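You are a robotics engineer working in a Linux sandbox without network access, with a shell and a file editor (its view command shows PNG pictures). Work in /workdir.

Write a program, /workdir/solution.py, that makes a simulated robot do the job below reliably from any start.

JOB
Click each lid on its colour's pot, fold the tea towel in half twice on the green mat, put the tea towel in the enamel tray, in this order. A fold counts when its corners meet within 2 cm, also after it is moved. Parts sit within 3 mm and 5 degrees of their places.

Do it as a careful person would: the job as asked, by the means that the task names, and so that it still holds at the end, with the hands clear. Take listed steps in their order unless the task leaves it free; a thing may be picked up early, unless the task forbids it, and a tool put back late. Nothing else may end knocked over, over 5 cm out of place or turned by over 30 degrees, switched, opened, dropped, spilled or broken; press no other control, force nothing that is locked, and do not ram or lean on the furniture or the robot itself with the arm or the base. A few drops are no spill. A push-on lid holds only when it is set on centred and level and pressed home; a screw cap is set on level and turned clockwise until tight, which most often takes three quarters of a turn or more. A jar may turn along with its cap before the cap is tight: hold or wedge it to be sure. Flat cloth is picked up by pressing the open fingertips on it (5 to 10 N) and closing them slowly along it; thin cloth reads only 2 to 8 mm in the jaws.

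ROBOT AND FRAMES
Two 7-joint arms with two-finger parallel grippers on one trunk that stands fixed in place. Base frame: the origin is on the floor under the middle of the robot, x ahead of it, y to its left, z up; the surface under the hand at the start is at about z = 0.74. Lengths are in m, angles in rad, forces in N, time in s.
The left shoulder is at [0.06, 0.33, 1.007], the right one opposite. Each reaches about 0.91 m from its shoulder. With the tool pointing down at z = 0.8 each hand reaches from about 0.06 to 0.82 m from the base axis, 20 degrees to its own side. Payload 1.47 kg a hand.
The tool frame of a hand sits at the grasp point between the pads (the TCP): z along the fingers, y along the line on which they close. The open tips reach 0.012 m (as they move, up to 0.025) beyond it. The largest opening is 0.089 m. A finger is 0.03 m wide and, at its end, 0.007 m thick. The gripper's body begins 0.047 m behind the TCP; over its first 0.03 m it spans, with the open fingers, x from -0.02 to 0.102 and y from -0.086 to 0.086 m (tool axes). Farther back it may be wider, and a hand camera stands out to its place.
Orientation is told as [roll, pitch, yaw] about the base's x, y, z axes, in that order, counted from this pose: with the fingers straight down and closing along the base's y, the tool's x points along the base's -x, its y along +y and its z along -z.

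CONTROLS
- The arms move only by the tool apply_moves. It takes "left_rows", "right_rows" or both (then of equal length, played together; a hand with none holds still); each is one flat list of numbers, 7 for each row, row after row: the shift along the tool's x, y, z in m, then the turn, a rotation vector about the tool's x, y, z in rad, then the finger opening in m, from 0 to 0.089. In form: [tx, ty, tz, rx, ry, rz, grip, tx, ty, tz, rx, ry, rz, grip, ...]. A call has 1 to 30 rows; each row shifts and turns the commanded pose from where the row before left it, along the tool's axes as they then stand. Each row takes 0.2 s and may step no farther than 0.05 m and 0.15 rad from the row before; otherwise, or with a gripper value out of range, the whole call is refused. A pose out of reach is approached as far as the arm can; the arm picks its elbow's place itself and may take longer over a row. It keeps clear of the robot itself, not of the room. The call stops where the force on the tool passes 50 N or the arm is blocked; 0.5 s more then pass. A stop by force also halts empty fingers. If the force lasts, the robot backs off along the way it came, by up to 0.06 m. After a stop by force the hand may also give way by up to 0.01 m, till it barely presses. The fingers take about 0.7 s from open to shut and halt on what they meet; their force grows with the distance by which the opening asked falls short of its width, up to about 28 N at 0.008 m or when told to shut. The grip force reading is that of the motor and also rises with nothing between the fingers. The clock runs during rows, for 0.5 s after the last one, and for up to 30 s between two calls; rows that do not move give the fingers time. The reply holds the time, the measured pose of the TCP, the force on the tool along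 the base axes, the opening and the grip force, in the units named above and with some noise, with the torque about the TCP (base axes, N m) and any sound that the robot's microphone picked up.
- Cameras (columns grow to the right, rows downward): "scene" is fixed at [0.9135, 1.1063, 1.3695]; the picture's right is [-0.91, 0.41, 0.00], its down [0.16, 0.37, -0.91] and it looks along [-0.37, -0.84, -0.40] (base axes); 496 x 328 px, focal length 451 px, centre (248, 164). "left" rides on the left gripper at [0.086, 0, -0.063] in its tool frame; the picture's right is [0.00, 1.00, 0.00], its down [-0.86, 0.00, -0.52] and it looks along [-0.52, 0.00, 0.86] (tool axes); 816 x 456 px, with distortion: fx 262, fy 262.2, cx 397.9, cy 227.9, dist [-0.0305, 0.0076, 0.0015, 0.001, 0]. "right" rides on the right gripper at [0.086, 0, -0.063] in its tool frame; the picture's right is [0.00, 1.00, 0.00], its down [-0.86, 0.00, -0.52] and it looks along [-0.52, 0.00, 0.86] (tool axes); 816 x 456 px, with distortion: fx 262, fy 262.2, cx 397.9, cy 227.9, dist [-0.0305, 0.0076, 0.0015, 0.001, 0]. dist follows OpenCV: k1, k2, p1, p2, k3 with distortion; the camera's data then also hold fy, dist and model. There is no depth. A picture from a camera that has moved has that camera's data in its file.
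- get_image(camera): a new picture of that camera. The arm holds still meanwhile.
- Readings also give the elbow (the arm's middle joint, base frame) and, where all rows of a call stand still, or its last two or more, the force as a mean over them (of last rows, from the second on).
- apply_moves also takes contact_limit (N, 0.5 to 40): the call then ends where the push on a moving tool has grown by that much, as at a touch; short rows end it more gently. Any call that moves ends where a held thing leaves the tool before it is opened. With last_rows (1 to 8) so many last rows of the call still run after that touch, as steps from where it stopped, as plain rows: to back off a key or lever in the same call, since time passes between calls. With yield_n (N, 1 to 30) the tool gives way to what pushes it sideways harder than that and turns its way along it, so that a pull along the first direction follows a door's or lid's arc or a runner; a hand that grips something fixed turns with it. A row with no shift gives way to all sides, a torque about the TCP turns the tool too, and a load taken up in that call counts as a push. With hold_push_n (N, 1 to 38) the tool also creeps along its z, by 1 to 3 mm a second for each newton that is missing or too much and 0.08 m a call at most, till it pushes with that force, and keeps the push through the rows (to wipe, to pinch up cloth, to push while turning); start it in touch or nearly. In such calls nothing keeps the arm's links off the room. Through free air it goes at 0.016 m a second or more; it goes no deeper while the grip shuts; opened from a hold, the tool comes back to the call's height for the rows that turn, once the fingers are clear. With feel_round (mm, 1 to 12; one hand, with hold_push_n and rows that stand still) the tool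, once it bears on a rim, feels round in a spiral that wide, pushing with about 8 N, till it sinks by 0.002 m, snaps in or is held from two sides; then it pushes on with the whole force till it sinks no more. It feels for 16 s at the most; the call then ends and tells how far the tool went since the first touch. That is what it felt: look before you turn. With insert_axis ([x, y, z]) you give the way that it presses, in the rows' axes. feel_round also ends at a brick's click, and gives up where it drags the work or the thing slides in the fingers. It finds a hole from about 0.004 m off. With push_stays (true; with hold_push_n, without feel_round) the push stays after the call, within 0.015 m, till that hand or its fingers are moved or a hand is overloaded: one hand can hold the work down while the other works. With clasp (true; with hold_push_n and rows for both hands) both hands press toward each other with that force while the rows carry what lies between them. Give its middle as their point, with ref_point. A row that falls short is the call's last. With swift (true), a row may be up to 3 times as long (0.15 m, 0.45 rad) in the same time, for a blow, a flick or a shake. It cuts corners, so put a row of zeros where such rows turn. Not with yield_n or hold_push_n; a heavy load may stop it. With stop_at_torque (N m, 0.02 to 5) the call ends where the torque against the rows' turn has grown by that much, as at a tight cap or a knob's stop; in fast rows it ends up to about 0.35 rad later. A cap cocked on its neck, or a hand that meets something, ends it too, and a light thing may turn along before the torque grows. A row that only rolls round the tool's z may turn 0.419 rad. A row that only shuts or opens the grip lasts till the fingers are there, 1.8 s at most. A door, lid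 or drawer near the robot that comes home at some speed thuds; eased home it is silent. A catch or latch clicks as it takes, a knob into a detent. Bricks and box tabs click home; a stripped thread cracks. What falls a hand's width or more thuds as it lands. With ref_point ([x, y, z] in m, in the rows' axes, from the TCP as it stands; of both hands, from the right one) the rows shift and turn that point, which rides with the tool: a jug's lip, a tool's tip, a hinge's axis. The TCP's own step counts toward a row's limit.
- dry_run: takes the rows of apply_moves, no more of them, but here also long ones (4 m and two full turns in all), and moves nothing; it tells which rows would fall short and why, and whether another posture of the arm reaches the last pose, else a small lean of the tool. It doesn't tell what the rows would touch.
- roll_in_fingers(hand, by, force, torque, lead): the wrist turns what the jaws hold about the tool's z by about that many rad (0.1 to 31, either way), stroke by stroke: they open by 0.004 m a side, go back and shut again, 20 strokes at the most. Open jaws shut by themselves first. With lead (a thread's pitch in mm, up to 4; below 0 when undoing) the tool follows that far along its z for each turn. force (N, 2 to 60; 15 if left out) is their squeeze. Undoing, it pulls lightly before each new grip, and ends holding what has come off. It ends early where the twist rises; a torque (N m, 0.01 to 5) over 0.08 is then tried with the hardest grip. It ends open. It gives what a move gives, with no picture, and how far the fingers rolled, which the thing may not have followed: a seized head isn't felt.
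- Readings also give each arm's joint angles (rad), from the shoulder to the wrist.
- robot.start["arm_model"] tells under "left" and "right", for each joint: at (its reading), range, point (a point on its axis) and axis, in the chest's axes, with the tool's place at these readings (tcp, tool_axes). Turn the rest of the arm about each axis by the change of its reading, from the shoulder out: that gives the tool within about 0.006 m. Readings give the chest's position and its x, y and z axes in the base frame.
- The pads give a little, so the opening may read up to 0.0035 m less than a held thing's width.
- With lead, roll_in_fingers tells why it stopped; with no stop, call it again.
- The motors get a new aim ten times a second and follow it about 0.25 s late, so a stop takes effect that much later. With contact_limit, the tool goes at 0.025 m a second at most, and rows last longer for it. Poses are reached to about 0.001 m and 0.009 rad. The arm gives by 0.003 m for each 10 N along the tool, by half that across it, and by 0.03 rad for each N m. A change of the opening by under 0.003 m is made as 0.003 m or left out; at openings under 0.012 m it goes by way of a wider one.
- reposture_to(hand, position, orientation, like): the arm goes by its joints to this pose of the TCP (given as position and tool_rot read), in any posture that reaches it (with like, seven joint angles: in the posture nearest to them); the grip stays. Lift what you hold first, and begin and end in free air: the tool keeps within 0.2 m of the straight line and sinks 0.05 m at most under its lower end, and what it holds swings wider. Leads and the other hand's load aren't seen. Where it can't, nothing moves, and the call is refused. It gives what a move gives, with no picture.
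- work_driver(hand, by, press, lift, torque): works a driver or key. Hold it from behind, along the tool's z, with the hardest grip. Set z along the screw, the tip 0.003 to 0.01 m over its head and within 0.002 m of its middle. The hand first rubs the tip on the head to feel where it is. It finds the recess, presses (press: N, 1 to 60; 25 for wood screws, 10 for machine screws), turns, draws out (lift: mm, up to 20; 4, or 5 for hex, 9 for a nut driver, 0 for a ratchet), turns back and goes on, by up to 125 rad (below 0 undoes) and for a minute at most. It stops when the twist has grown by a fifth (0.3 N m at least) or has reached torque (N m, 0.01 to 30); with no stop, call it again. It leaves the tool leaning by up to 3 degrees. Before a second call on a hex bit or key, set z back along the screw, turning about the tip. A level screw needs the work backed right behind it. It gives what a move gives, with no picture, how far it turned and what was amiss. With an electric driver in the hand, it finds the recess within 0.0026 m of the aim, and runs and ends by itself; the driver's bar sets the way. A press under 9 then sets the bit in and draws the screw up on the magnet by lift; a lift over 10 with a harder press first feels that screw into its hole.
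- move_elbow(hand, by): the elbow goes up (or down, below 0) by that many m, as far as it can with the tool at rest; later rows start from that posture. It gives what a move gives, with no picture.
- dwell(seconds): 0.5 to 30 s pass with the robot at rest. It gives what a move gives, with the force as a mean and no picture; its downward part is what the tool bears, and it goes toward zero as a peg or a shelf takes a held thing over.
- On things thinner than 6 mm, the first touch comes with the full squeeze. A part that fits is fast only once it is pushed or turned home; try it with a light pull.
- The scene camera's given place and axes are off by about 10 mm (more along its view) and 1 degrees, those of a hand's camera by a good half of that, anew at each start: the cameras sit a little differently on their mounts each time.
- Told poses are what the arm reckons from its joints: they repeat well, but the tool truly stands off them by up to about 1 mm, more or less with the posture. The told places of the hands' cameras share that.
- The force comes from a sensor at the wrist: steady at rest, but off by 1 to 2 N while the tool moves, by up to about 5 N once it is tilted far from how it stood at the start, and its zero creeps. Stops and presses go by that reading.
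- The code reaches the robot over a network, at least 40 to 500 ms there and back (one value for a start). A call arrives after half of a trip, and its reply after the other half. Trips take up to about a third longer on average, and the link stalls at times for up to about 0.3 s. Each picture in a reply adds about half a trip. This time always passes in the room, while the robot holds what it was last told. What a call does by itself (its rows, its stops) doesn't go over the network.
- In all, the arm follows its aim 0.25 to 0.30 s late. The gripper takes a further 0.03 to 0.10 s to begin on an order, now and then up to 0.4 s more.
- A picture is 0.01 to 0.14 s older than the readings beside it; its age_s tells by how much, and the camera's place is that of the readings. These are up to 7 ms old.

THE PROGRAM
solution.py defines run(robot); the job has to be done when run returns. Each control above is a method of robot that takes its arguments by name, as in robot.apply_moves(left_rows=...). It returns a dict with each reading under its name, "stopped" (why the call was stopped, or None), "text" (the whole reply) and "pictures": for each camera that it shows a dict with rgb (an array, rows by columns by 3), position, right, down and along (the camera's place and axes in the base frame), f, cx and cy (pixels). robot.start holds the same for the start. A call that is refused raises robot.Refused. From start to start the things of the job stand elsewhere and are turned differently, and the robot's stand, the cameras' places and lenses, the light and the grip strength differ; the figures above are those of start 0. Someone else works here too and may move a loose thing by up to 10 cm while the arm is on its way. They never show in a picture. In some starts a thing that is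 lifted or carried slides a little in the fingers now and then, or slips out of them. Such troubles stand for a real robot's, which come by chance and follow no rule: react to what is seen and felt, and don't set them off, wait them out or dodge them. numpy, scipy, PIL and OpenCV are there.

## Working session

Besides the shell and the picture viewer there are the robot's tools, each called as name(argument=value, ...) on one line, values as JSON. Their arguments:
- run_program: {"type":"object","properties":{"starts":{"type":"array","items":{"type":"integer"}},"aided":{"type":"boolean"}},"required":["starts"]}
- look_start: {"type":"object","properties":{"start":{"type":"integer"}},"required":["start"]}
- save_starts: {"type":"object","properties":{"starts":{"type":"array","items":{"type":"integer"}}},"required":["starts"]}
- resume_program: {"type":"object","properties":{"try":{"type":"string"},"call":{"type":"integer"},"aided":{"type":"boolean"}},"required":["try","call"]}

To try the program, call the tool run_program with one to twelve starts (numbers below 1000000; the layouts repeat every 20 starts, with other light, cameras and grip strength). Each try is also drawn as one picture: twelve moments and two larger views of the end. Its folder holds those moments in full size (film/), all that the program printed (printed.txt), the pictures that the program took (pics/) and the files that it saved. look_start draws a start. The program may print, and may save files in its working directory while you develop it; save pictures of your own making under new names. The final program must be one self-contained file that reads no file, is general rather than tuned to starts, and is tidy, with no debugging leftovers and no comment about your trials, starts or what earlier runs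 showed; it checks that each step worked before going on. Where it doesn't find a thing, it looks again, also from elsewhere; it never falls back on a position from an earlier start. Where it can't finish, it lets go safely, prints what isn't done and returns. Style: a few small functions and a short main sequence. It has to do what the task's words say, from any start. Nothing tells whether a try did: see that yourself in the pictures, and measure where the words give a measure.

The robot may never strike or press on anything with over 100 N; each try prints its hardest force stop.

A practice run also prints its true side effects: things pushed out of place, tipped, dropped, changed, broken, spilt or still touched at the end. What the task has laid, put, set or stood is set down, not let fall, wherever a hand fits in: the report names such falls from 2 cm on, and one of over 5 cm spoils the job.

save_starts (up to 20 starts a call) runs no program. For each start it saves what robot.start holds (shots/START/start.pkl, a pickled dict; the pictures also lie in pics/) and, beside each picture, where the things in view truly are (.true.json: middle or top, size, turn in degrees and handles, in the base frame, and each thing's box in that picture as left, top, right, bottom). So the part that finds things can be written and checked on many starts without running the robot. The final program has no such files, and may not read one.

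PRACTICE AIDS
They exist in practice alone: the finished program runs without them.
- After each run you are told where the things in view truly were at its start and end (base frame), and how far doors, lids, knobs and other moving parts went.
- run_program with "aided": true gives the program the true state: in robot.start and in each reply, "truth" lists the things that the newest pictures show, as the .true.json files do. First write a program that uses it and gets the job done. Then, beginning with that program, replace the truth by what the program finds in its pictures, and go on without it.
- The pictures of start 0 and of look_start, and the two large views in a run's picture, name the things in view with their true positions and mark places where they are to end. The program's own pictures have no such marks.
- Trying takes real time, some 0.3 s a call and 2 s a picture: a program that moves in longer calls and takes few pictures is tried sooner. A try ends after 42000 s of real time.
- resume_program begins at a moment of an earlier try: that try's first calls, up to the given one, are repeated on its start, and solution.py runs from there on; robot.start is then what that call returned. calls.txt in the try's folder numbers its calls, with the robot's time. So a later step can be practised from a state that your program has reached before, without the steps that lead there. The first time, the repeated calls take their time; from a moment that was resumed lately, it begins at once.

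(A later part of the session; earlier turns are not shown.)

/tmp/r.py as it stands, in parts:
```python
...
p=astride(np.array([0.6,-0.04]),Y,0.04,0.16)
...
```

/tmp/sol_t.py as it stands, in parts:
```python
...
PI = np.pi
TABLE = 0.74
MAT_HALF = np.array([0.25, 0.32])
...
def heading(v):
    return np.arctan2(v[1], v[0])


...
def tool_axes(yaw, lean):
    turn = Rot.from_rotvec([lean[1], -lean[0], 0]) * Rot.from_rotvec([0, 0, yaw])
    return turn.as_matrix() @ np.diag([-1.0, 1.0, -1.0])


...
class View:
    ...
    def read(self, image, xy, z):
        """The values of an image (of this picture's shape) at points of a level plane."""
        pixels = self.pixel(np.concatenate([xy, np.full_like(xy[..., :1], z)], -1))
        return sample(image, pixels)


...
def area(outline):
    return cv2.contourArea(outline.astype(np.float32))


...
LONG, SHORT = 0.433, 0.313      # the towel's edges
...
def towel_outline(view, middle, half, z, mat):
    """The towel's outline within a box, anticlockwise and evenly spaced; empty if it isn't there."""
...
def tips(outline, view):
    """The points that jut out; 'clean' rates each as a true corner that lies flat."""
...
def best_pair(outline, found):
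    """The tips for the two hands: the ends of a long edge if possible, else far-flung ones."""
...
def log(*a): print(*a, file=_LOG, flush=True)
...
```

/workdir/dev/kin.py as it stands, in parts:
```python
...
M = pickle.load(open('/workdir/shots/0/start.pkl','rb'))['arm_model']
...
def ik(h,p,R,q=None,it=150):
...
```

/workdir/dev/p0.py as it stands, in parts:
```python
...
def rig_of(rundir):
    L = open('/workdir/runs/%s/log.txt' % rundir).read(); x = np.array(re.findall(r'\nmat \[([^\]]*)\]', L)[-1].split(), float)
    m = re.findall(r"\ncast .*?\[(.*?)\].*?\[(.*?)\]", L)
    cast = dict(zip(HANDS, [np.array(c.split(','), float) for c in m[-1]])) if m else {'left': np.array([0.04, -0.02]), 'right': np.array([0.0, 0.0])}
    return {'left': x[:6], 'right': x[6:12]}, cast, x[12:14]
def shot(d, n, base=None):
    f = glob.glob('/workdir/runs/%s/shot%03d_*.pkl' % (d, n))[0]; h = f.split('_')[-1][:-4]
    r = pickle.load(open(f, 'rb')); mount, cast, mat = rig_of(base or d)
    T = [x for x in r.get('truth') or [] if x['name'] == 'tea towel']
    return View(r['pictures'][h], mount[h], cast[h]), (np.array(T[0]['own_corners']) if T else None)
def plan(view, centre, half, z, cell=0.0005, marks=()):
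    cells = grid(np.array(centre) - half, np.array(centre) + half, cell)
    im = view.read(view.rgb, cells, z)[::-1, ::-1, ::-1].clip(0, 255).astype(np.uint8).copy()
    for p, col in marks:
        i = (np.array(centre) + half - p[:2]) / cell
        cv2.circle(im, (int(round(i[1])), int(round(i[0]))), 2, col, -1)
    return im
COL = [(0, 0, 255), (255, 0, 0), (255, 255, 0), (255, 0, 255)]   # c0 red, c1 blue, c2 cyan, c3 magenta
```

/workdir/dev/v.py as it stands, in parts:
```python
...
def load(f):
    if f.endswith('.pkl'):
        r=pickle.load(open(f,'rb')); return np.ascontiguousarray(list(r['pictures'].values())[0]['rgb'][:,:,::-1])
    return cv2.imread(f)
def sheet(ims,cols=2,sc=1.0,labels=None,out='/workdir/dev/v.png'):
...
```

```bash
cd /workdir; cat dev/v.py | head -40; for d in 065_start17 066_start17 067_start121 067_start125 067_start127 067_start129; do echo == $d; grep -A1 '^L shut along\|^L lift along\|^L in along\|^L LOW' runs/$d/log.txt | grep -o '^L.*\|shot[0-9]*_[a-z]*' | sed 's/, / /g' | cut -c1-140 | paste - - ; done
```

```text
import sys, pickle, cv2, numpy as np
def load(f):
    if f.endswith('.pkl'):
        r=pickle.load(open(f,'rb')); return np.ascontiguousarray(list(r['pictures'].values())[0]['rgb'][:,:,::-1])
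    return cv2.imread(f)
def sheet(ims,cols=2,sc=1.0,labels=None,out='/workdir/dev/v.png'):
    h=max(i.shape[0] for i in ims); w=max(i.shape[1] for i in ims); o=[]
    for k,i in enumerate(ims):
        c=np.zeros((h,w,3),np.uint8); c[:i.shape[0],:i.shape[1]]=i
        c=cv2.resize(c,None,fx=sc,fy=sc,interpolation=cv2.INTER_AREA if sc<1 else cv2.INTER_CUBIC)
        if labels: cv2.putText(c,labels[k],(4,14),0,0.45,(0,0,255),1,cv2.LINE_AA)
        o.append(c)
    while len(o)%cols: o.append(np.zeros_like(o[0]))
    cv2.imwrite(out,np.vstack([np.hstack(o[i:i+cols]) for i in range(0,len(o),cols)]))
if __name__=='__main__':
    fs=sys.argv[3:]
    sheet([load(f) for f in fs],int(sys.argv[1]),float(sys.argv[2]),[f.replace('runs/','').replace('.pkl','').replace('.png','') for f in fs])
== 065_start17
L shut along [-7 8 -5 4] side [12 4 -6 -9] z [1 1 4 3] max 23 at [395 -154] gap 0.0127 25.0	shot003_left
L lift along [0 -3 1 2] side [6 3 -5 -4] z [50 38 59 62] max 25 at [397 -89] gap 0.0115 22.9	shot004_left
== 066_start17
L shut along [-8 9 -2 -1] side [10 6 -8 -8] z [1 1 4 5] max 19 at [378 -134] gap 0.0076 25.3	shot003_left
L lift along [-10 8 -1 2] side [10 7 -8 -9] z [1 1 4 5] max 22 at [382 -34] gap 0.006 21.2	L lift back [63 81 72 74] side [99 96 81 80] below [93 93 90 89] max 22 gap 0.006 21.2
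L in along [-9 8 -1 3] side [11 10 -8 -11] z [14 14 17 18] max 25 at [408 219] gap 0.006 21.1	L in back [77 94 85 89] side [104 103 85 82] below [70 70 67 66] max 25 gap 0.006 21.1
== 067_start121
L shut along [3 -6 7 -4] side [3 -5 5 -3] z [3 1 34 29] max 37 at [484 -157] gap 0.0117	shot068_left
L LOW [86 16] along [6 -1 4 -8] side [1 -7 5 -1] z [5 1 34 27] max 35 at [532 -115] gap 0.0111	shot069_left
L lift along [5 -1 2 -8] side [3 -7 6 -2] z [5 1 33 26] max 35 at [565 -46] gap 0.0111	shot070_left
L in along [15 23 -11 -27] side [3 1 7 -12] z [16 38 33 20] max 55 at [582 147] gap 0.0111	shot071_left
== 067_start125
L shut along [2 19 -10 -10] side [-5 -13 6 11] z [1 6 7 7] max 38 at [453 -145] gap 0.0115	shot071_left
L LOW [65 66] along [10 18 -15 -13] side [-6 -16 10 12] z [1 8 14 8] max 42 at [499 -76] gap 0.0112	shot072_left
L lift along [29 38 -71 5] side [-12 -22 20 12] z [1 5 6 7] max 117 at [506 -56] gap 0.0112	shot073_left
L in along [41 54 -70 -24] side [-11 -13 -3 27] z [1 4 19 60] max 125 at [548 164] gap 0.0112	shot074_left
== 067_start127
L shut along [-31 33 0 -1] side [14 20 -15 -17] z [1 1 13 13] max 64 at [542 -142] gap 0.0076	shot076_left
L LOW [83 60] along [-26 37 -3 -7] side [15 16 -15 -18] z [1 4 16 14] max 63 at [598 -60] gap 0.0036	shot077_left
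L lift along [-26 35 -2 -6] side [15 19 -15 -18] z [1 9 12 11] max 62 at [613 12] gap 0.0036	shot078_left
L in along [38 13 -23 -27] side [8 22 -14 -18] z [14 25 21 20] max 70 at [614 221] gap 0.0036	shot079_left
== 067_start129
L shut along [-29 -16 11 36] side [-24 7 8 8] z [1 1 15 2] max 72 at [478 -194] gap 0.0074	shot068_left
L LOW [99 -36] along [-36 -14 12 37] side [-17 7 11 -2] z [1 1 14 2] max 75 at [531 -194] gap 0.0051	shot069_left
L lift along [-31 -13 7 36] side [-25 3 16 7] z [1 1 16 7] max 74 at [559 -139] gap 0.0035	shot070_left
L in along [8 15 -25 2] side [-31 2 18 12] z [14 19 24 24] max 60 at [570 49] gap 0.0035	shot071_left
```

```bash
cd /workdir/dev; python3 - <<E
from v import *
import glob
L=[('066_start17',3),('066_start17',4),('066_start17',5),('067_start121',68),('067_start121',70),('067_start121',71),('067_start125',71),('067_start125',73),('065_start17',3),('067_start127',76),('067_start127',78),('067_start127',79)]
ims=[load(glob.glob('/workdir/runs/%s/shot%03d_*.pkl'%l)[0])[110:420,180:620] for l in L]
sheet(ims,3,1.1,['%s %d'%l for l in L])
E
```

```text
(no output)
```

View /workdir/dev/v.png

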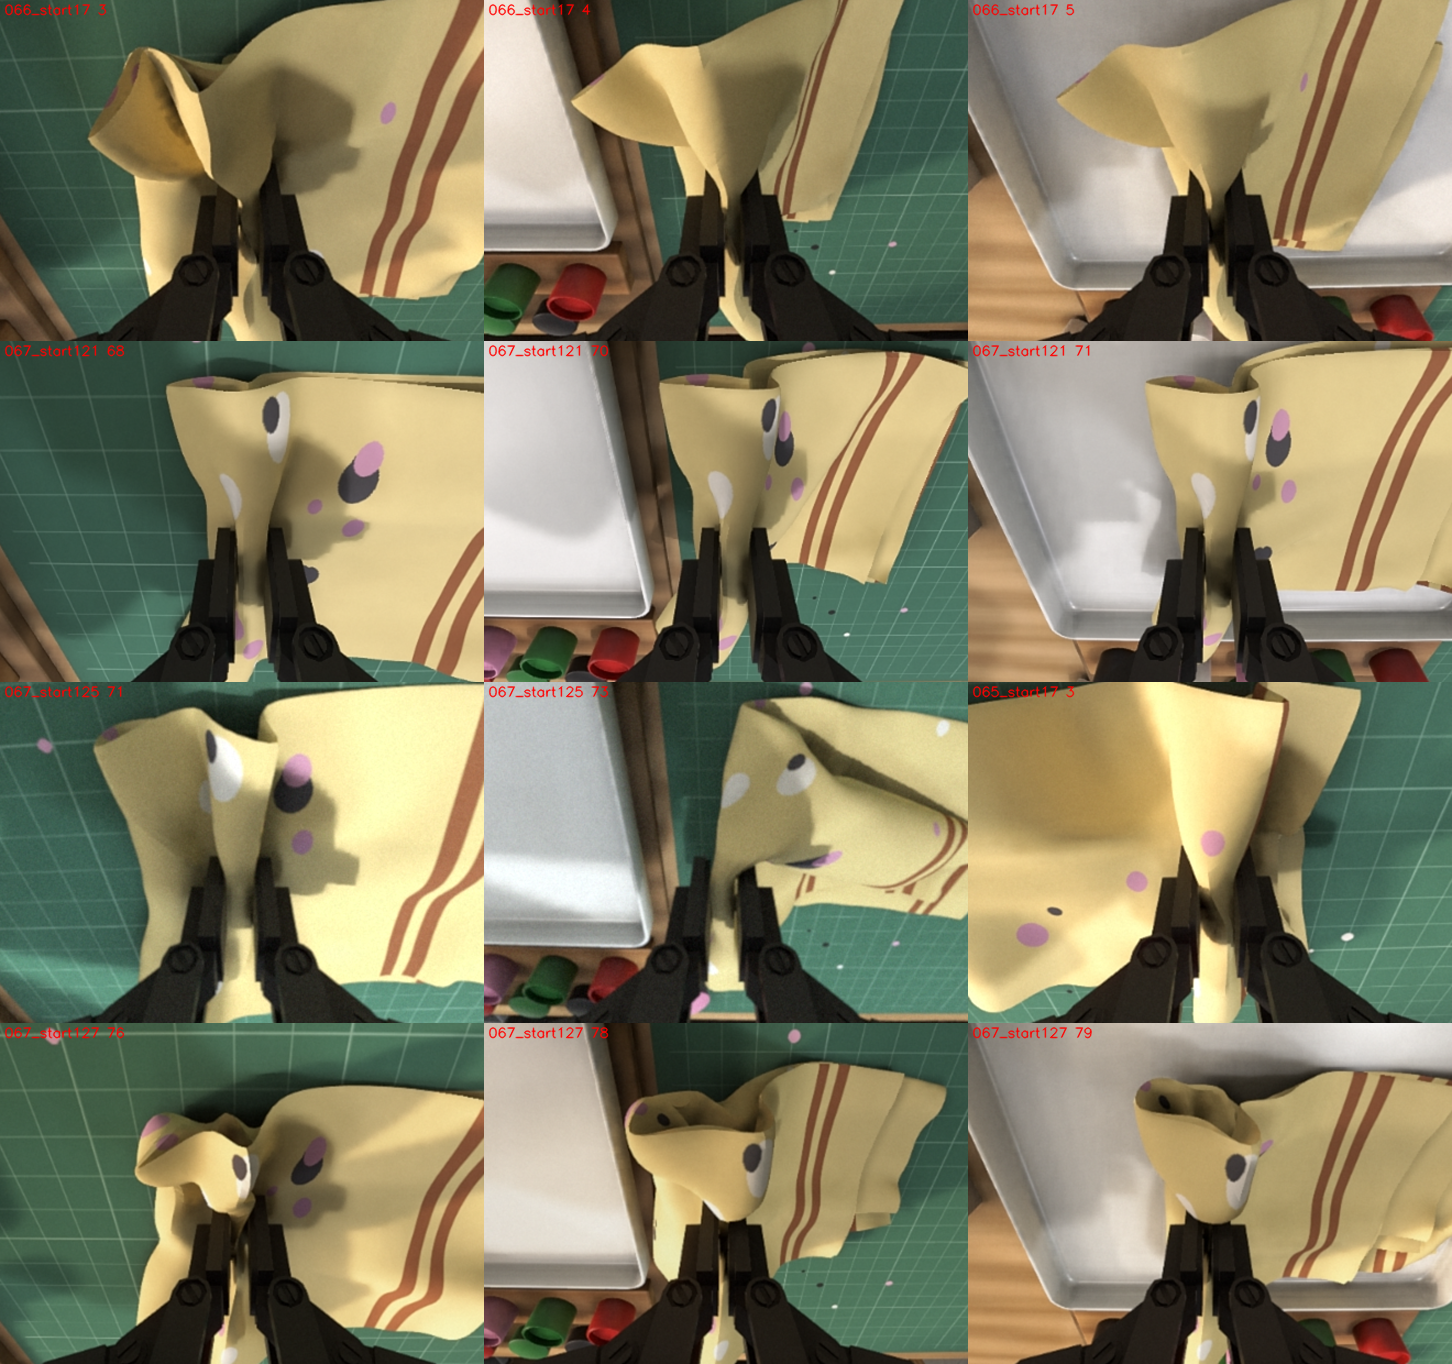

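```bash
cd /workdir/dev; python3 - <<E
from v import *
import glob, pickle
s=pickle.load(open('/workdir/shots/0/start.pkl','rb'))
sc=cv2.resize(np.ascontiguousarray(s['pictures']['scene']['rgb'][:,:,::-1]),None,fx=1.4,fy=1.4,interpolation=cv2.INTER_CUBIC)
ims=[sc]+[load(glob.glob('/workdir/runs/067_start125/shot%03d_*.pkl'%n)[0]) for n in (3,4,9)]
sheet(ims,2,0.85)
E
cat kin.py | head -60
```

```text
import numpy as np, pickle
from scipy.spatial.transform import Rotation as Rot
DOWN = np.diag([-1.0, 1.0, -1.0])
M = pickle.load(open('/workdir/shots/0/start.pkl','rb'))['arm_model']
CH = np.array([0,0,1.007])
def rod(a,t):
    K=np.array([[0,-a[2],a[1]],[a[2],0,-a[0]],[-a[1],a[0],0]])
    return np.eye(3)+np.sin(t)*K+(1-np.cos(t))*K@K
def fk(h,q):
    m=M[h]; R=np.eye(3); t=np.zeros(3); P=[];A=[]
    for p,a,q0,qi in zip(m['point'],m['axis'],m['at'],q):
        p=np.array(p);a=np.array(a)/np.linalg.norm(a)
        P.append(R@p+t+CH);A.append(R@a)
        r=rod(a,qi-q0); t=t+R@(p-r@p); R=R@r
    return R@np.array(m['tcp'])+t+CH, R@np.array(m['tool_axes']).T, np.array(P), np.array(A)
def ik(h,p,R,q=None,it=150):
    m=M[h]; lo,hi=np.array(m['range']).T
    s=1 if h=='right' else -1
    if q is None:
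        az=np.arctan2(p[1]+0.33*s,p[0]-0.06)
        q=np.array([s*az,0.3,0,1.6,0,1.3,0.])
    q=np.array(q,float)
    for i in range(it):
        t,T,P,A=fk(h,q)
        e=np.r_[p-t,0.3*Rot.from_matrix(R@T.T).as_rotvec()]
        J=np.vstack([np.cross(A,t-P).T,0.3*A.T])
        Ji=J.T@np.linalg.inv(J@J.T+1e-4*np.eye(6))
        dq=Ji@e
        if i<it-20:
            n=np.zeros(7); n[2]=-0.1*q[2]; dq+=(np.eye(7)-Ji@J)@n
        dq*=min(1,0.3/np.abs(dq).max())
        q=np.clip(q+dq,lo,hi)
    return q,np.linalg.norm(e)
def rot(yaw=0,pitch=0,roll=0):
    return Rot.from_euler('xyz',[roll,pitch,yaw]).as_matrix()@DOWN
if __name__=='__main__':
    np.set_printoptions(precision=3,suppress=True)
    for h in ('left','right'):
        t,T,P,A=fk(h,np.zeros(7)); print(h,t,T,P,A,sep='\n')
    for r in (0.2,0.25,0.3,0.5,0.65,0.7,0.72,0.75,0.78,0.8,0.85):
      for tilt in (0,0.2,0.4,0.6):
        q,e=ik('right',np.array([0.06+r,-0.33,0.76]),rot(np.pi,tilt))
        print(r,tilt,q,round(e,4))
```

View /workdir/dev/v.png

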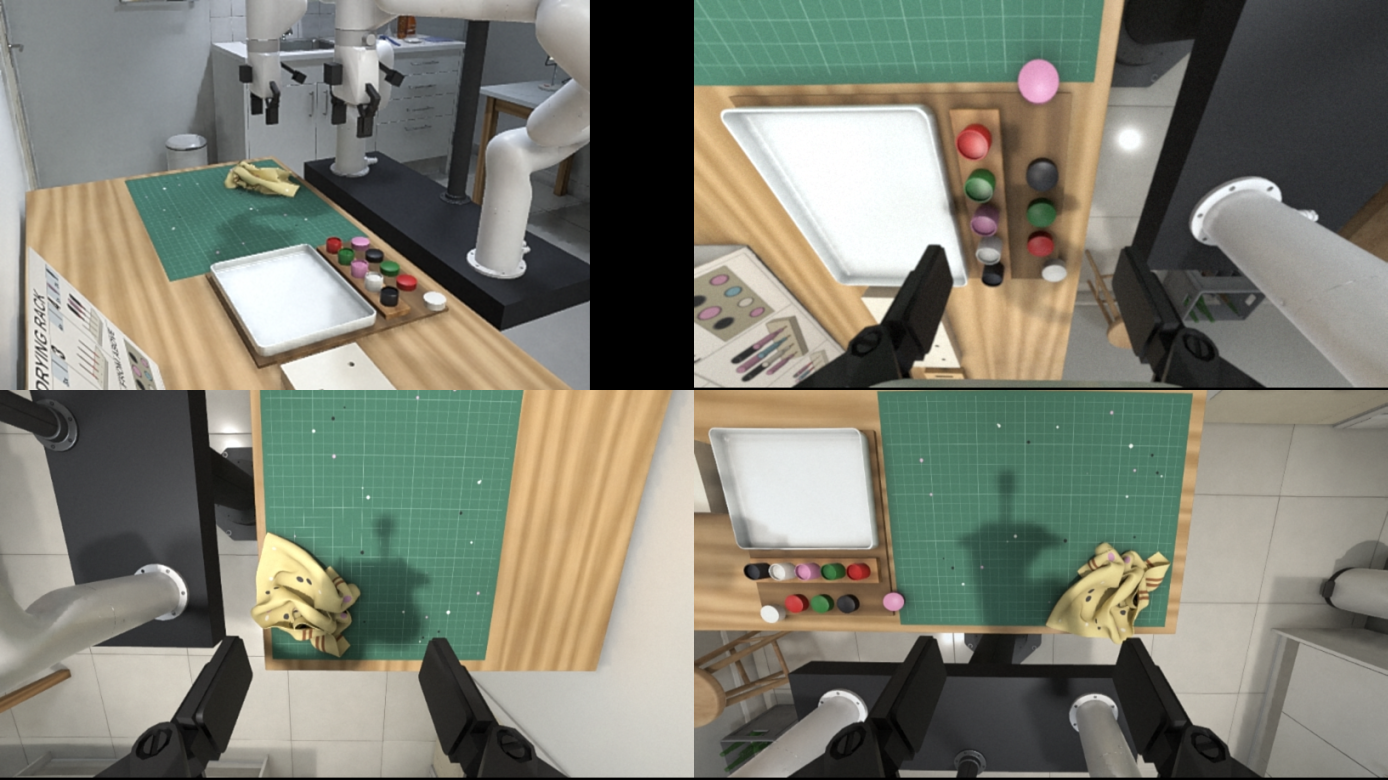

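```bash
cd /workdir/dev; cat l0.py; cat > rounds.py <<'E'
import sys
exec(open('/workdir/dev/p0.py').read())
def rounds(d):
    L=open('/workdir/runs/%s/log.txt'%d).read().split('\n'); out=[]; on=False
    for l in L:
        if l.startswith('> spread'): on=True
        if l.startswith('< spread') or l.startswith('UNFIN'): on=False
        m=re.search(r'shot(\d+)_right',l)
        if on and m: out.append([int(m.group(1)),''])
        elif on and out and l[:2] in('> ','< '):
            w=l.split()
            if w[1]=='lay_out': out[-1][1]+=('L'+w[-1]) if l[0]=='>' else ('' if w[2]=='True' else 'x')
            elif l[0]=='>' and w[1] in('drag_out','smooth'): out[-1][1]+=w[1][0].upper()
            elif l[0]=='<' and w[1]=='pinch_tips' and w[2]!='True': out[-1][1]+='m'
    return out
if __name__=='__main__':
    ims=[];labs=[]
    for d in sys.argv[3:]:
        mat=rig_of(d)[2]
        for n,act in rounds(d):
            v,C=shot(d,n); o=towel_outline(v,mat,MAT_HALF+0.1,TABLE+0.003,mat)
            c=(o.max(0)+o.min(0))/2 if len(o) else mat; half=np.array([0.22,0.29]); cell=float(sys.argv[2])
            im=plan(v,c,half,TABLE+0.003,cell,[] if C is None else [(p,k) for p,k in zip(C,COL)])
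            if len(o):
                f=tips(o,v); p=best_pair(o,f)
                for t in f:
                    i=(c+half-t.place)/cell; cv2.circle(im,(int(i[1]),int(i[0])),7,(255,255,255) if p and any(t is q for q in p.values()) else (0,0,0),1)
                    if t.clean>0.3: j=i-t.long_edge*0.05/cell; cv2.line(im,(int(i[1]),int(i[0])),(int(j[1]),int(j[0])),(255,0,255),1)
            ims.append(im); labs.append('%s/%d %s %.2f'%(d.split('start')[1],n,act,area(o)/LONG/SHORT if len(o) else 0))
    sheet(ims,int(sys.argv[1]),1.0,labs)
E
python3 rounds.py 8 0.0029 067_start121 067_start125 067_start127 067_start129 067_start126 067_start134; python3 -c "import cv2;print(cv2.imread('/workdir/dev/v.png').shape)"
```

```text
import sys,glob,pickle,time,os; sys.path.insert(0,'/workdir/dev')
import numpy as np
for f in sorted(glob.glob('/workdir/src/[0-6]_*.py')): exec(compile(open(f).read(),f,'exec'))
np.set_printoptions(precision=2,suppress=True,linewidth=220,sign=' ')
class R0:
    def __init__(s,st): s.start=st
def load(d,n,ncal):
    s=int(d.split('start')[1]); st=pickle.load(open(f'/workdir/shots/{s}/start.pkl','rb'))
    rig=Rig(R0(st)); V=[(h,st['pictures'][h]) for h in HANDS]; TT=[]
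    for f in sorted(glob.glob(f'/workdir/runs/{d}/shot*.pkl'))[:n]:
        r=pickle.load(open(f,'rb')); h=f.split('_')[-1][:-4]
        if h=='scene': continue
        V.append((h,r['pictures'][h])); TT+=r['truth']
    cf=f'/tmp/cal_{d}_{ncal}.pkl'
    if os.path.exists(cf): rig.mount,rig.cast,rig.mat=pickle.load(open(cf,'rb'))
    else:
        calibrate(rig,[(h,View(p,np.zeros(6),0)) for h,p in V[:ncal+2]]); pickle.dump((rig.mount,rig.cast,rig.mat),open(cf,'wb'))
    V=[(h,View(p,rig.mount[h],rig.cast[h])) for h,p in V]
    mat=np.array([t for t in TT if t['name']=='green mat'][0]['top'])
    L={tuple(t['centre']):t['tilt'] for t in TT if t['name']=='pot lid'}
    L=dict(zip(('pink','black','green','red','white'),sorted(L.items(),key=lambda a:a[0][1])))
    P={c:mat[:2]+[-0.115,0.49+k*0.056] for c,k in zip(('pink','black','green','red','white'),(0,2,-1,-2,1))}
    return rig,V,mat,L,P
(780, 1388, 3)Traceback (most recent call last):
  File "/workdir/dev/rounds.py", line 30, in <module>
    sheet(ims,int(sys.argv[1]),1.0,labs)
    ~~~~~^^^^^^^^^^^^^^^^^^^^^^^^^^^^^^^
  File "/workdir/dev/v.py", line 7, in sheet
    h=max(i.shape[0] for i in ims); w=max(i.shape[1] for i in ims); o=[]
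ValueError: max() iterable argument is empty
```

View /workdir/dev/v.png

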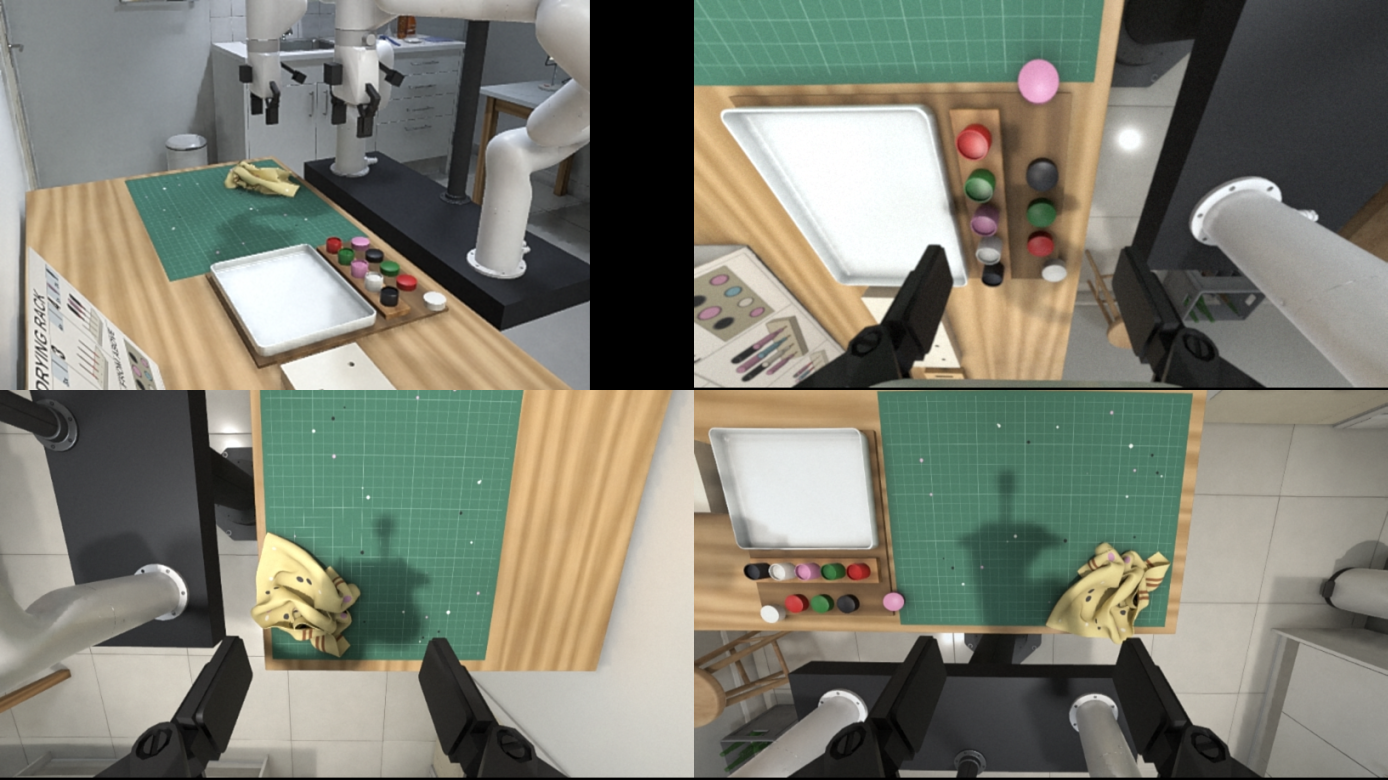

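```bash
cd /workdir/dev; sed -i "s/if l.startswith('> spread'): on=True/if l.startswith('mat ') and not out: on+=1/; s/if l.startswith('< spread') or l.startswith('UNFIN'): on=False/if l.startswith(('< spread','L FLAT','UNFIN')): break/; s/if on and m:/if on>1 and m:/" rounds.py; python3 rounds.py 8 0.0029 067_start121 067_start125 067_start127 067_start129 067_start126 067_start134 && python3 -c "import cv2;print(cv2.imread('/workdir/dev/v.png').shape)"
```

```text
(1064, 1608, 3)
```

View /workdir/dev/v.png

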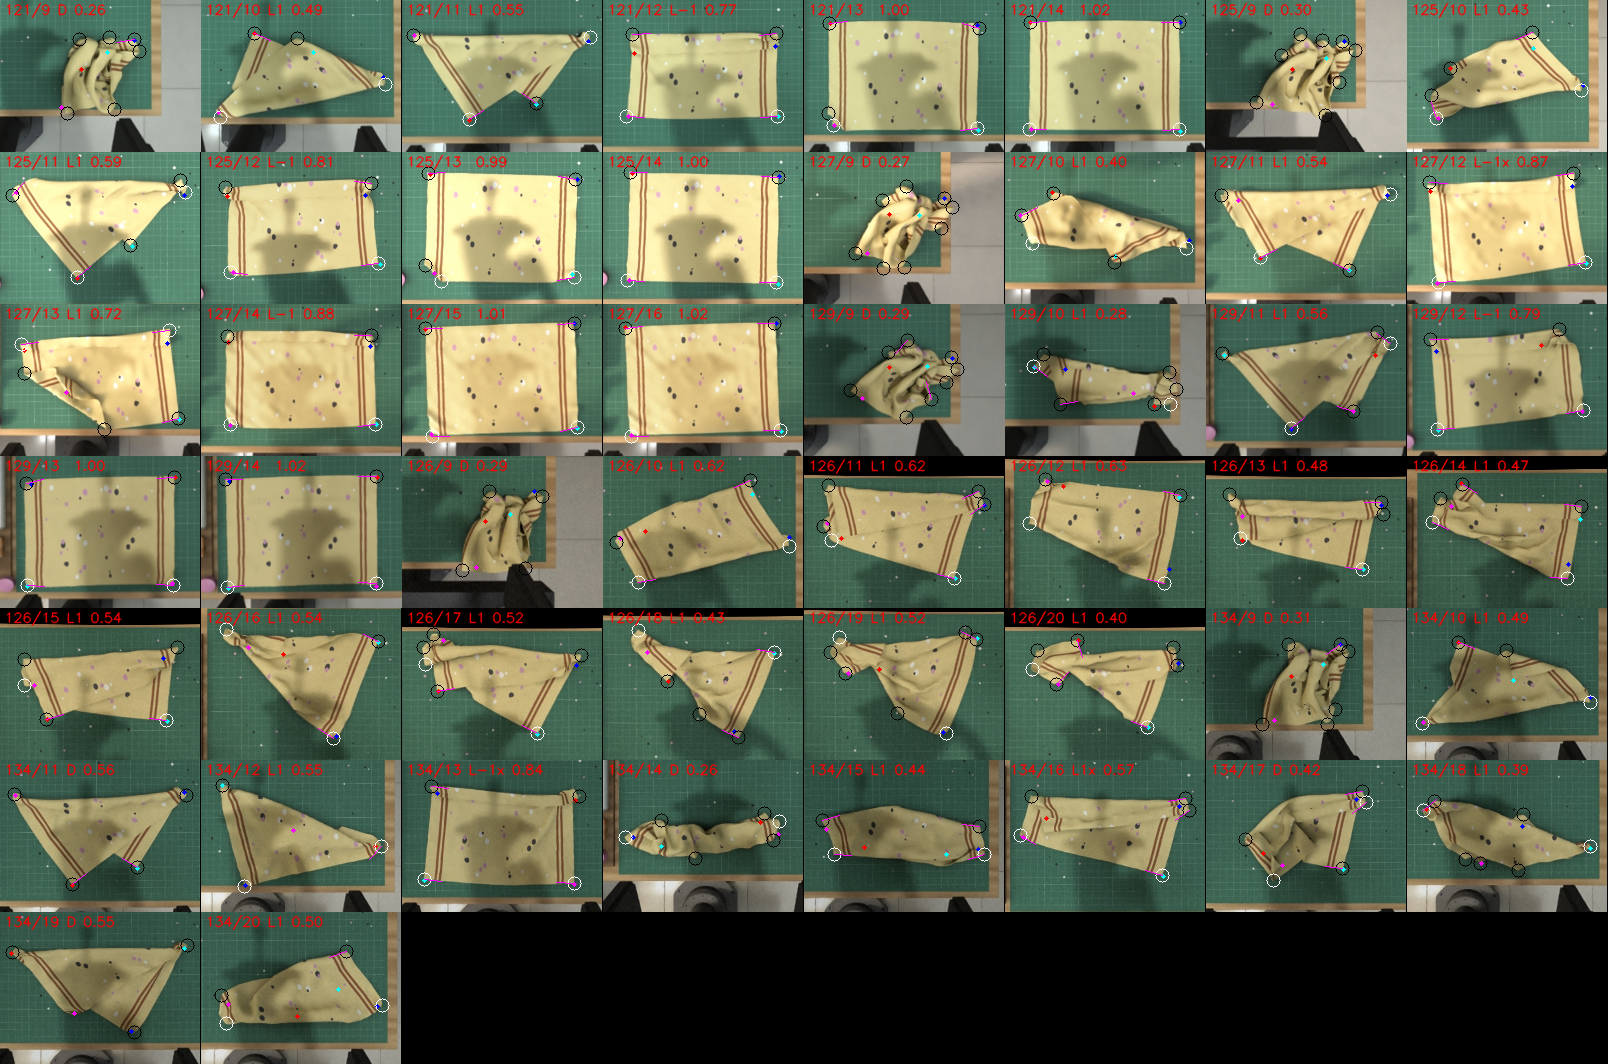

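```bash
cd /workdir/runs; for p in "067_start127 shot012" "067_start134 shot013" "067_start121 shot012"; do set -- $p; echo == $1; grep -A22 "$2" $1/log.txt | grep -A8 '^> lay_out' | sed 's/, / /g; s/real [0-9]* //; s/ D\[.*//' | cut -c1-230; done; grep -h 'would meet\|out of reach' 067_start121/log.txt | head -2 | cut -c1-600
```

```text
== 067_start127
> lay_out 0.2830 0.0100 -1
  #50 t=119.2 l [0.4316 0.011 0.8536] [-0.02 0.0 -2.27] F[0.1 -0.6 -0.1] gap 0.0023 27.9 r [0.4836 -0.3704 0.8561] [0.0 0.0 2.55] F[0.4 -0.3 0.2] gap 0.0000 19.5  stopped in row 4 (right hand): the held thing left the tool; the co
< lay_out False
  #51 t=121.0 l [0.5202 -0.0516 0.7853] [0.0 0.0 -2.27] F[0.1 0.0 0.2] gap 0.0023 28.1  
  #52 t=122.5 l [0.52 -0.0515 0.7851] [0.0 0.0 -2.27] F[0.1 -0.2 0.3] gap 0.0275 0.0 r [0.4837 -0.3704 0.8561] [0.0 0.0 2.55] F[0.5 -0.4 0.1] gap 0.0279 0.0  
  #53 t=123.8 l [0.5197 -0.0515 0.8152] [0.0 0.0 -2.27] F[0.2 -0.1 -0.2] gap 0.0275 0.1 r [0.4836 -0.3702 0.8862] [-0.0 -0.0 2.55] F[0.3 -0.1 0.1] gap 0.0279 0.1  
  #54 t=126.3 l [0.5501 0.3264 1.0196] [-0.0 -0.0 -3.14] F[0.1 -0.2 0.2] gap 0.0888 0.1 r [0.5404 -0.174 1.1497] [0.0 0.35 -3.14] F[0.8 -0.2 0.7] gap 0.0888 0.2  
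  #55 shot013_right [[0.63 0.08 0.744] [0.652 -0.337 0.761] [0.431 -0.37 0.741] [0.51 -0.044 0.743]] open 0.71 d [172 224 417 335 492 326]
> lies_flat <(651 2)>
== 067_start134
> lay_out 0.2830 0.0100 -1
  #56 t=145.1 l [0.572 0.0383 1.1062] [-0.01 0.0 -2.44] F[0.2 -0.1 -0.2] gap 0.0007 28.1 r [0.57 -0.3434 1.1085] [-0.0 -0.0 2.35] F[0.4 0.1 0.0] gap 0.0023 28.1  
< lay_out False
  #57 t=147.7 r [0.6205 -0.2922 0.7857] [0.0 0.0 2.35] F[0.5 -0.1 0.6] gap 0.0023 28.2  stopped in row 9 (left hand): the held thing left the tool; the commanded pose is now the measured one
  #58 t=150.3 l [0.572 0.038 1.1073] [-0.01 0.0 -2.44] F[0.7 -0.3 0.3] gap 0.0281 0.1 r [0.6203 -0.2924 0.7854] [0.0 0.0 2.35] F[0.2 -0.1 0.0] gap 0.0283 0.1  
  #59 t=151.8 l [0.5709 0.0391 1.1374] [0.02 0.01 -2.44] F[-0.1 -0.1 0.0] gap 0.0281 0.1 r [0.621 -0.2924 0.8159] [0.0 0.0 2.35] F[0.3 0.2 0.0] gap 0.0283 0.0  
  #60 t=153.5 l [0.6503 0.3261 1.0205] [0.01 0.0 3.14] F[0.2 -0.3 0.5] gap 0.0888 0.1 r [0.6404 -0.172 1.1529] [0.0 0.35 -3.14] F[0.3 -0.3 0.1] gap 0.0888 0.0  
  #61 shot014_right [[0.656 -0.263 0.741] [0.611 0.106 0.756] [0.585 0.026 0.746] [0.62 -0.314 0.741]] open 0.27 d [62 84 372 341 297 420]
> lies_flat <(512 2)>
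== 067_start121
> lay_out 0.2830 0.0100 -1
  #53 t=123.5 l [0.4205 -0.0123 1.1071] [-0.01 0.0 -2.54] F[0.5 -0.4 -0.7] gap 0.0027 28.0 r [0.4188 -0.3879 1.1097] [0.01 0.0 2.39] F[0.0 -0.2 -0.2] gap 0.0012 28.1  
  #54 t=125.5 r [0.4187 -0.4072 1.1095] [0.0 0.0 2.39] F[0.0 1.3 -0.1] gap 0.0012 27.7 {'contact_limit': 2} stopped in row 6 (right hand): the force on the tool changed by as much as was asked; the commanded pose now lies on the r
  #55 t=130.2 l [0.3951 -0.0079 0.7743] [0.0 -0.0 -2.54] F[0.0 -0.1 -0.4] gap 0.0027 27.8 r [0.3948 -0.3923 0.7747] [0.0 0.0 2.4] F[0.0 0.0 0.0] gap 0.0012 27.9  
  #56 t=133.6 l [0.3809 0.0129 0.7628] [0.01 0.0 -2.54] F[0.8 -1.1 4.6] gap 0.0552 1.3 r [0.3775 -0.4127 0.7629] [-0.01 0.0 2.4] F[-0.1 0.8 6.6] gap 0.0552 1.3 {'hold_push_n': 6} 
  #57 t=134.6 l [0.3792 0.0154 0.7988] [0.0 -0.0 -2.54] F[0.3 0.2 0.0] gap 0.0543 0.1 r [0.3761 -0.413 0.8007] [0.0 0.0 2.4] F[0.2 -0.4 0.6] gap 0.0543 0.0  
< lay_out True
  #58 t=136.1 l [0.4998 0.278 1.02] [0.01 0.0 3.13] F[-0.2 -0.2 -0.1] gap 0.0885 0.2 r [0.4904 -0.2187 1.1504] [0.0 0.34 -3.14] F[0.1 -0.2 -0.6] gap 0.0885 0.0  
  #59 shot013_right [[0.675 0.021 0.75] [0.669 -0.403 0.741] [0.365 -0.406 0.741] [0.38 0.012 0.749]] open 0.99 d [295 304 424 418 527 505]
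  #96 t=215.8 real 5 l [0.4253, -0.234, 0.9585] [0.0, -0.25, -0.0] F[2.7, -0.3, -0.3] gap 0.0063 8.4 r [0.535, -0.2364, 0.9621] [0.0, -0.26, 3.14] F[-3.3, -0.3, -0.9] gap 0.0057 5.8   left hand out of reach, approached as far as the arm can: row 1 (row 1: the arm would meet the other arm; short by 0.004 m and 0.0 rad) D[7, 6, 48, 50, 48, 50] Z[1, 21, 20, 7]
  #99 t=218.6 real 5 l [0.4284, -0.236, 0.9631] [0.0, -0.26, 0.0] F[4.4, -0.1, 0.2] gap 0.0063 8.3 r [0.5394, -0.2376, 0.9681] [-0.0, -0.26, 3.14] F[-5.1, -0.5, -0.6] gap 0.0057 5.5   left hand out of reach, approached as far as the arm can: row 1 (row 1: the arm would meet the other arm; short by 0.005 m and 0.0 rad) D[8, 6, 45, 49, 46, 47] Z[1, 25, 24, 7]
```

```bash
cd /workdir/dev; cat > k1.py <<'E'
exec(open('/workdir/dev/l0.py').read())
import kin
def under(P, d, lam, g, side, psi=0):
    """side=+1: camera to the right of d seen from above"""
    yaw = heading(d) + side*PI/2
    R = tool_axes(yaw, d*lam)
    R = R @ Rot.from_rotvec([0, psi, 0]).as_matrix()
    n = np.r_[d*np.cos(lam), np.sin(lam)]
    return P - (0.024 - 0.0115*(g/0.085)**3)*R[:,2] + g/2*n, R
def solve(h, p, R, q7=0):
    s=1 if h=='right' else -1
    best=None
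    for q7 in (-2,0,2):
        az=np.arctan2(p[1]+0.33*s,p[0]-0.06)
        q,e=kin.ik(h,p,R,np.array([s*az,0.3,0,1.6,0,1.3,q7]))
        if best is None or e<best[1]-1e-4: best=q,e
    return best
Y=np.array([0,1.])
print(np.array(kin.M['left']['range']).T)
for mat in ((0.45,-0.22),(0.5,-0.27),(0.5,-0.12),(0.6,-0.32),(0.65,-0.17),(0.75,-0.17)):
    xg=max(mat[0]-0.16,0.36)+0.03
    for lam in (0.75,1.0):
        p,R=under(np.r_[xg,mat[1]-0.35-0.05,0.71],Y,lam,0.08,1); q,e=solve('right',p,R); print(mat,'edge',lam,q,round(e,4), R[:,0])
for tray in ((0.5,0.27),(0.55,0.37),(0.65,0.17),(0.8,0.32)):
  for y in (-0.15,0.1):
    for lam in (0.3,0.7):
        p,R=under(np.r_[tray[0]-0.03,tray[1]+y,0.78],-Y,lam,0.005,1,0); q,e=solve('left',p,R); print(tray,y,'tray',lam,q,round(e,4), R[:,0])
E
python3 k1.py
```

```text
[[-3.05 -2.02 -3.05 -0.05 -3.05 -1.66 -3.05]
 [ 3.05  2.06  3.05  3.16  3.05  3.11  3.05]]
(0.45, -0.22) edge 0.75 [-0.91  0.67 -0.    1.83  0.45  1.3  -1.18] 0.0 [ 1. -0. -0.]
(0.45, -0.22) edge 1.0 [-0.98  0.88 -0.    1.55  0.49  1.62 -1.2 ] 0.0 [ 1. -0. -0.]
(0.5, -0.27) edge 0.75 [-0.97  0.78 -0.    1.63  0.4   1.4  -1.18] 0.0 [ 1. -0. -0.]
(0.5, -0.27) edge 1.0 [-1.03  1.02 -0.    1.28  0.46  1.75 -1.17] 0.0 [ 1. -0. -0.]
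(0.5, -0.12) edge 0.75 [-0.76  0.49 -0.    2.15  0.57  1.14 -1.18] 0.0 [ 1. -0. -0.]
(0.5, -0.12) edge 1.0 [-0.85  0.68 -0.    1.94  0.59  1.42 -1.23] 0.0 [ 1. -0. -0.]
(0.6, -0.32) edge 0.75 [-0.92  1.1  -0.    1.04  0.42  1.63 -1.04] 0.0 [ 1. -0. -0.]
(0.6, -0.32) edge 1.0 [-1.05  1.59  0.48  0.27  0.13  2.1  -0.82] 0.0198 [ 1. -0. -0.]
(0.65, -0.17) edge 0.75 [-0.69  0.82 -0.    1.57  0.57  1.33 -0.99] 0.0 [ 1. -0. -0.]
(0.65, -0.17) edge 1.0 [-0.77  1.03 -0.    1.29  0.65  1.63 -1.01] 0.0 [ 1. -0. -0.]
(0.75, -0.17) edge 0.75 [-0.6   1.12 -0.    1.03  0.6   1.49 -0.81] 0.0 [ 1. -0. -0.]
(0.75, -0.17) edge 1.0 [-0.8   1.51  0.49  0.47  0.29  1.8  -0.62] 0.0042 [ 1. -0. -0.]
(0.5, 0.27) -0.15 tray 0.3 [ 0.39  0.19 -0.    2.36  0.56  0.54  3.05] 0.0 [-1.  0.  0.]
(0.5, 0.27) -0.15 tray 0.7 [-1.08  0.77  1.23  2.46 -0.06  0.34 -3.05] 0.0 [-1.  0.  0.]
(0.5, 0.27) 0.1 tray 0.3 [-0.22  0.15 -0.    2.38  0.45  0.73  2.56] 0.0 [-1.  0.  0.]
(0.5, 0.27) 0.1 tray 0.7 [-0.42  0.33 -0.    2.21  0.73  1.07  2.2 ] 0.0 [-1.  0.  0.]
(0.55, 0.37) -0.15 tray 0.3 [ 0.13  0.26 -0.    2.25  0.5   0.65  2.87] 0.0 [-1.  0.  0.]
(0.55, 0.37) -0.15 tray 0.7 [-1.25  0.94  1.22  2.26 -0.3   0.62 -3.05] 0.0 [-1.  0.  0.]
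(0.55, 0.37) 0.1 tray 0.3 [-0.41  0.36 -0.    2.07  0.36  0.87  2.48] 0.0 [-1.  0.  0.]
(0.55, 0.37) 0.1 tray 0.7 [-0.57  0.57 -0.    1.82  0.61  1.24  2.22] 0.0 [-1.  0.  0.]
(0.65, 0.17) -0.15 tray 0.3 [ 0.43  0.67  0.    1.61  0.4   0.77 -2.99] 0.0 [-1.  0.  0.]
(0.65, 0.17) -0.15 tray 0.7 [ 0.32  0.67  0.    1.7   1.01  0.81  2.71] 0.0 [-1.  0.  0.]
(0.65, 0.17) 0.1 tray 0.3 [ 0.01  0.52 -0.    1.84  0.42  0.82  2.86] 0.0 [-1.  0.  0.]
(0.65, 0.17) 0.1 tray 0.7 [-0.15  0.63 -0.    1.76  0.82  1.06  2.47] 0.0 [-1.  0.  0.]
(0.8, 0.32) -0.15 tray 0.3 [ 0.06  1.17  0.17  0.74  0.15  1.21 -3.05] 0.0042 [-1.  0.  0.]
(0.8, 0.32) -0.15 tray 0.7 [ 0.    1.19  0.    0.79  0.74  1.26  2.87] 0.0 [-1.  0.  0.]
(0.8, 0.32) 0.1 tray 0.3 [-0.28  1.28  0.2   0.51  0.1   1.42  2.91] 0.0058 [-1.  0.  0.]
(0.8, 0.32) 0.1 tray 0.7 [-0.48  1.43  0.65  0.42  0.01  1.53  2.85] 0.0318 [-1.  0.  0.]
```

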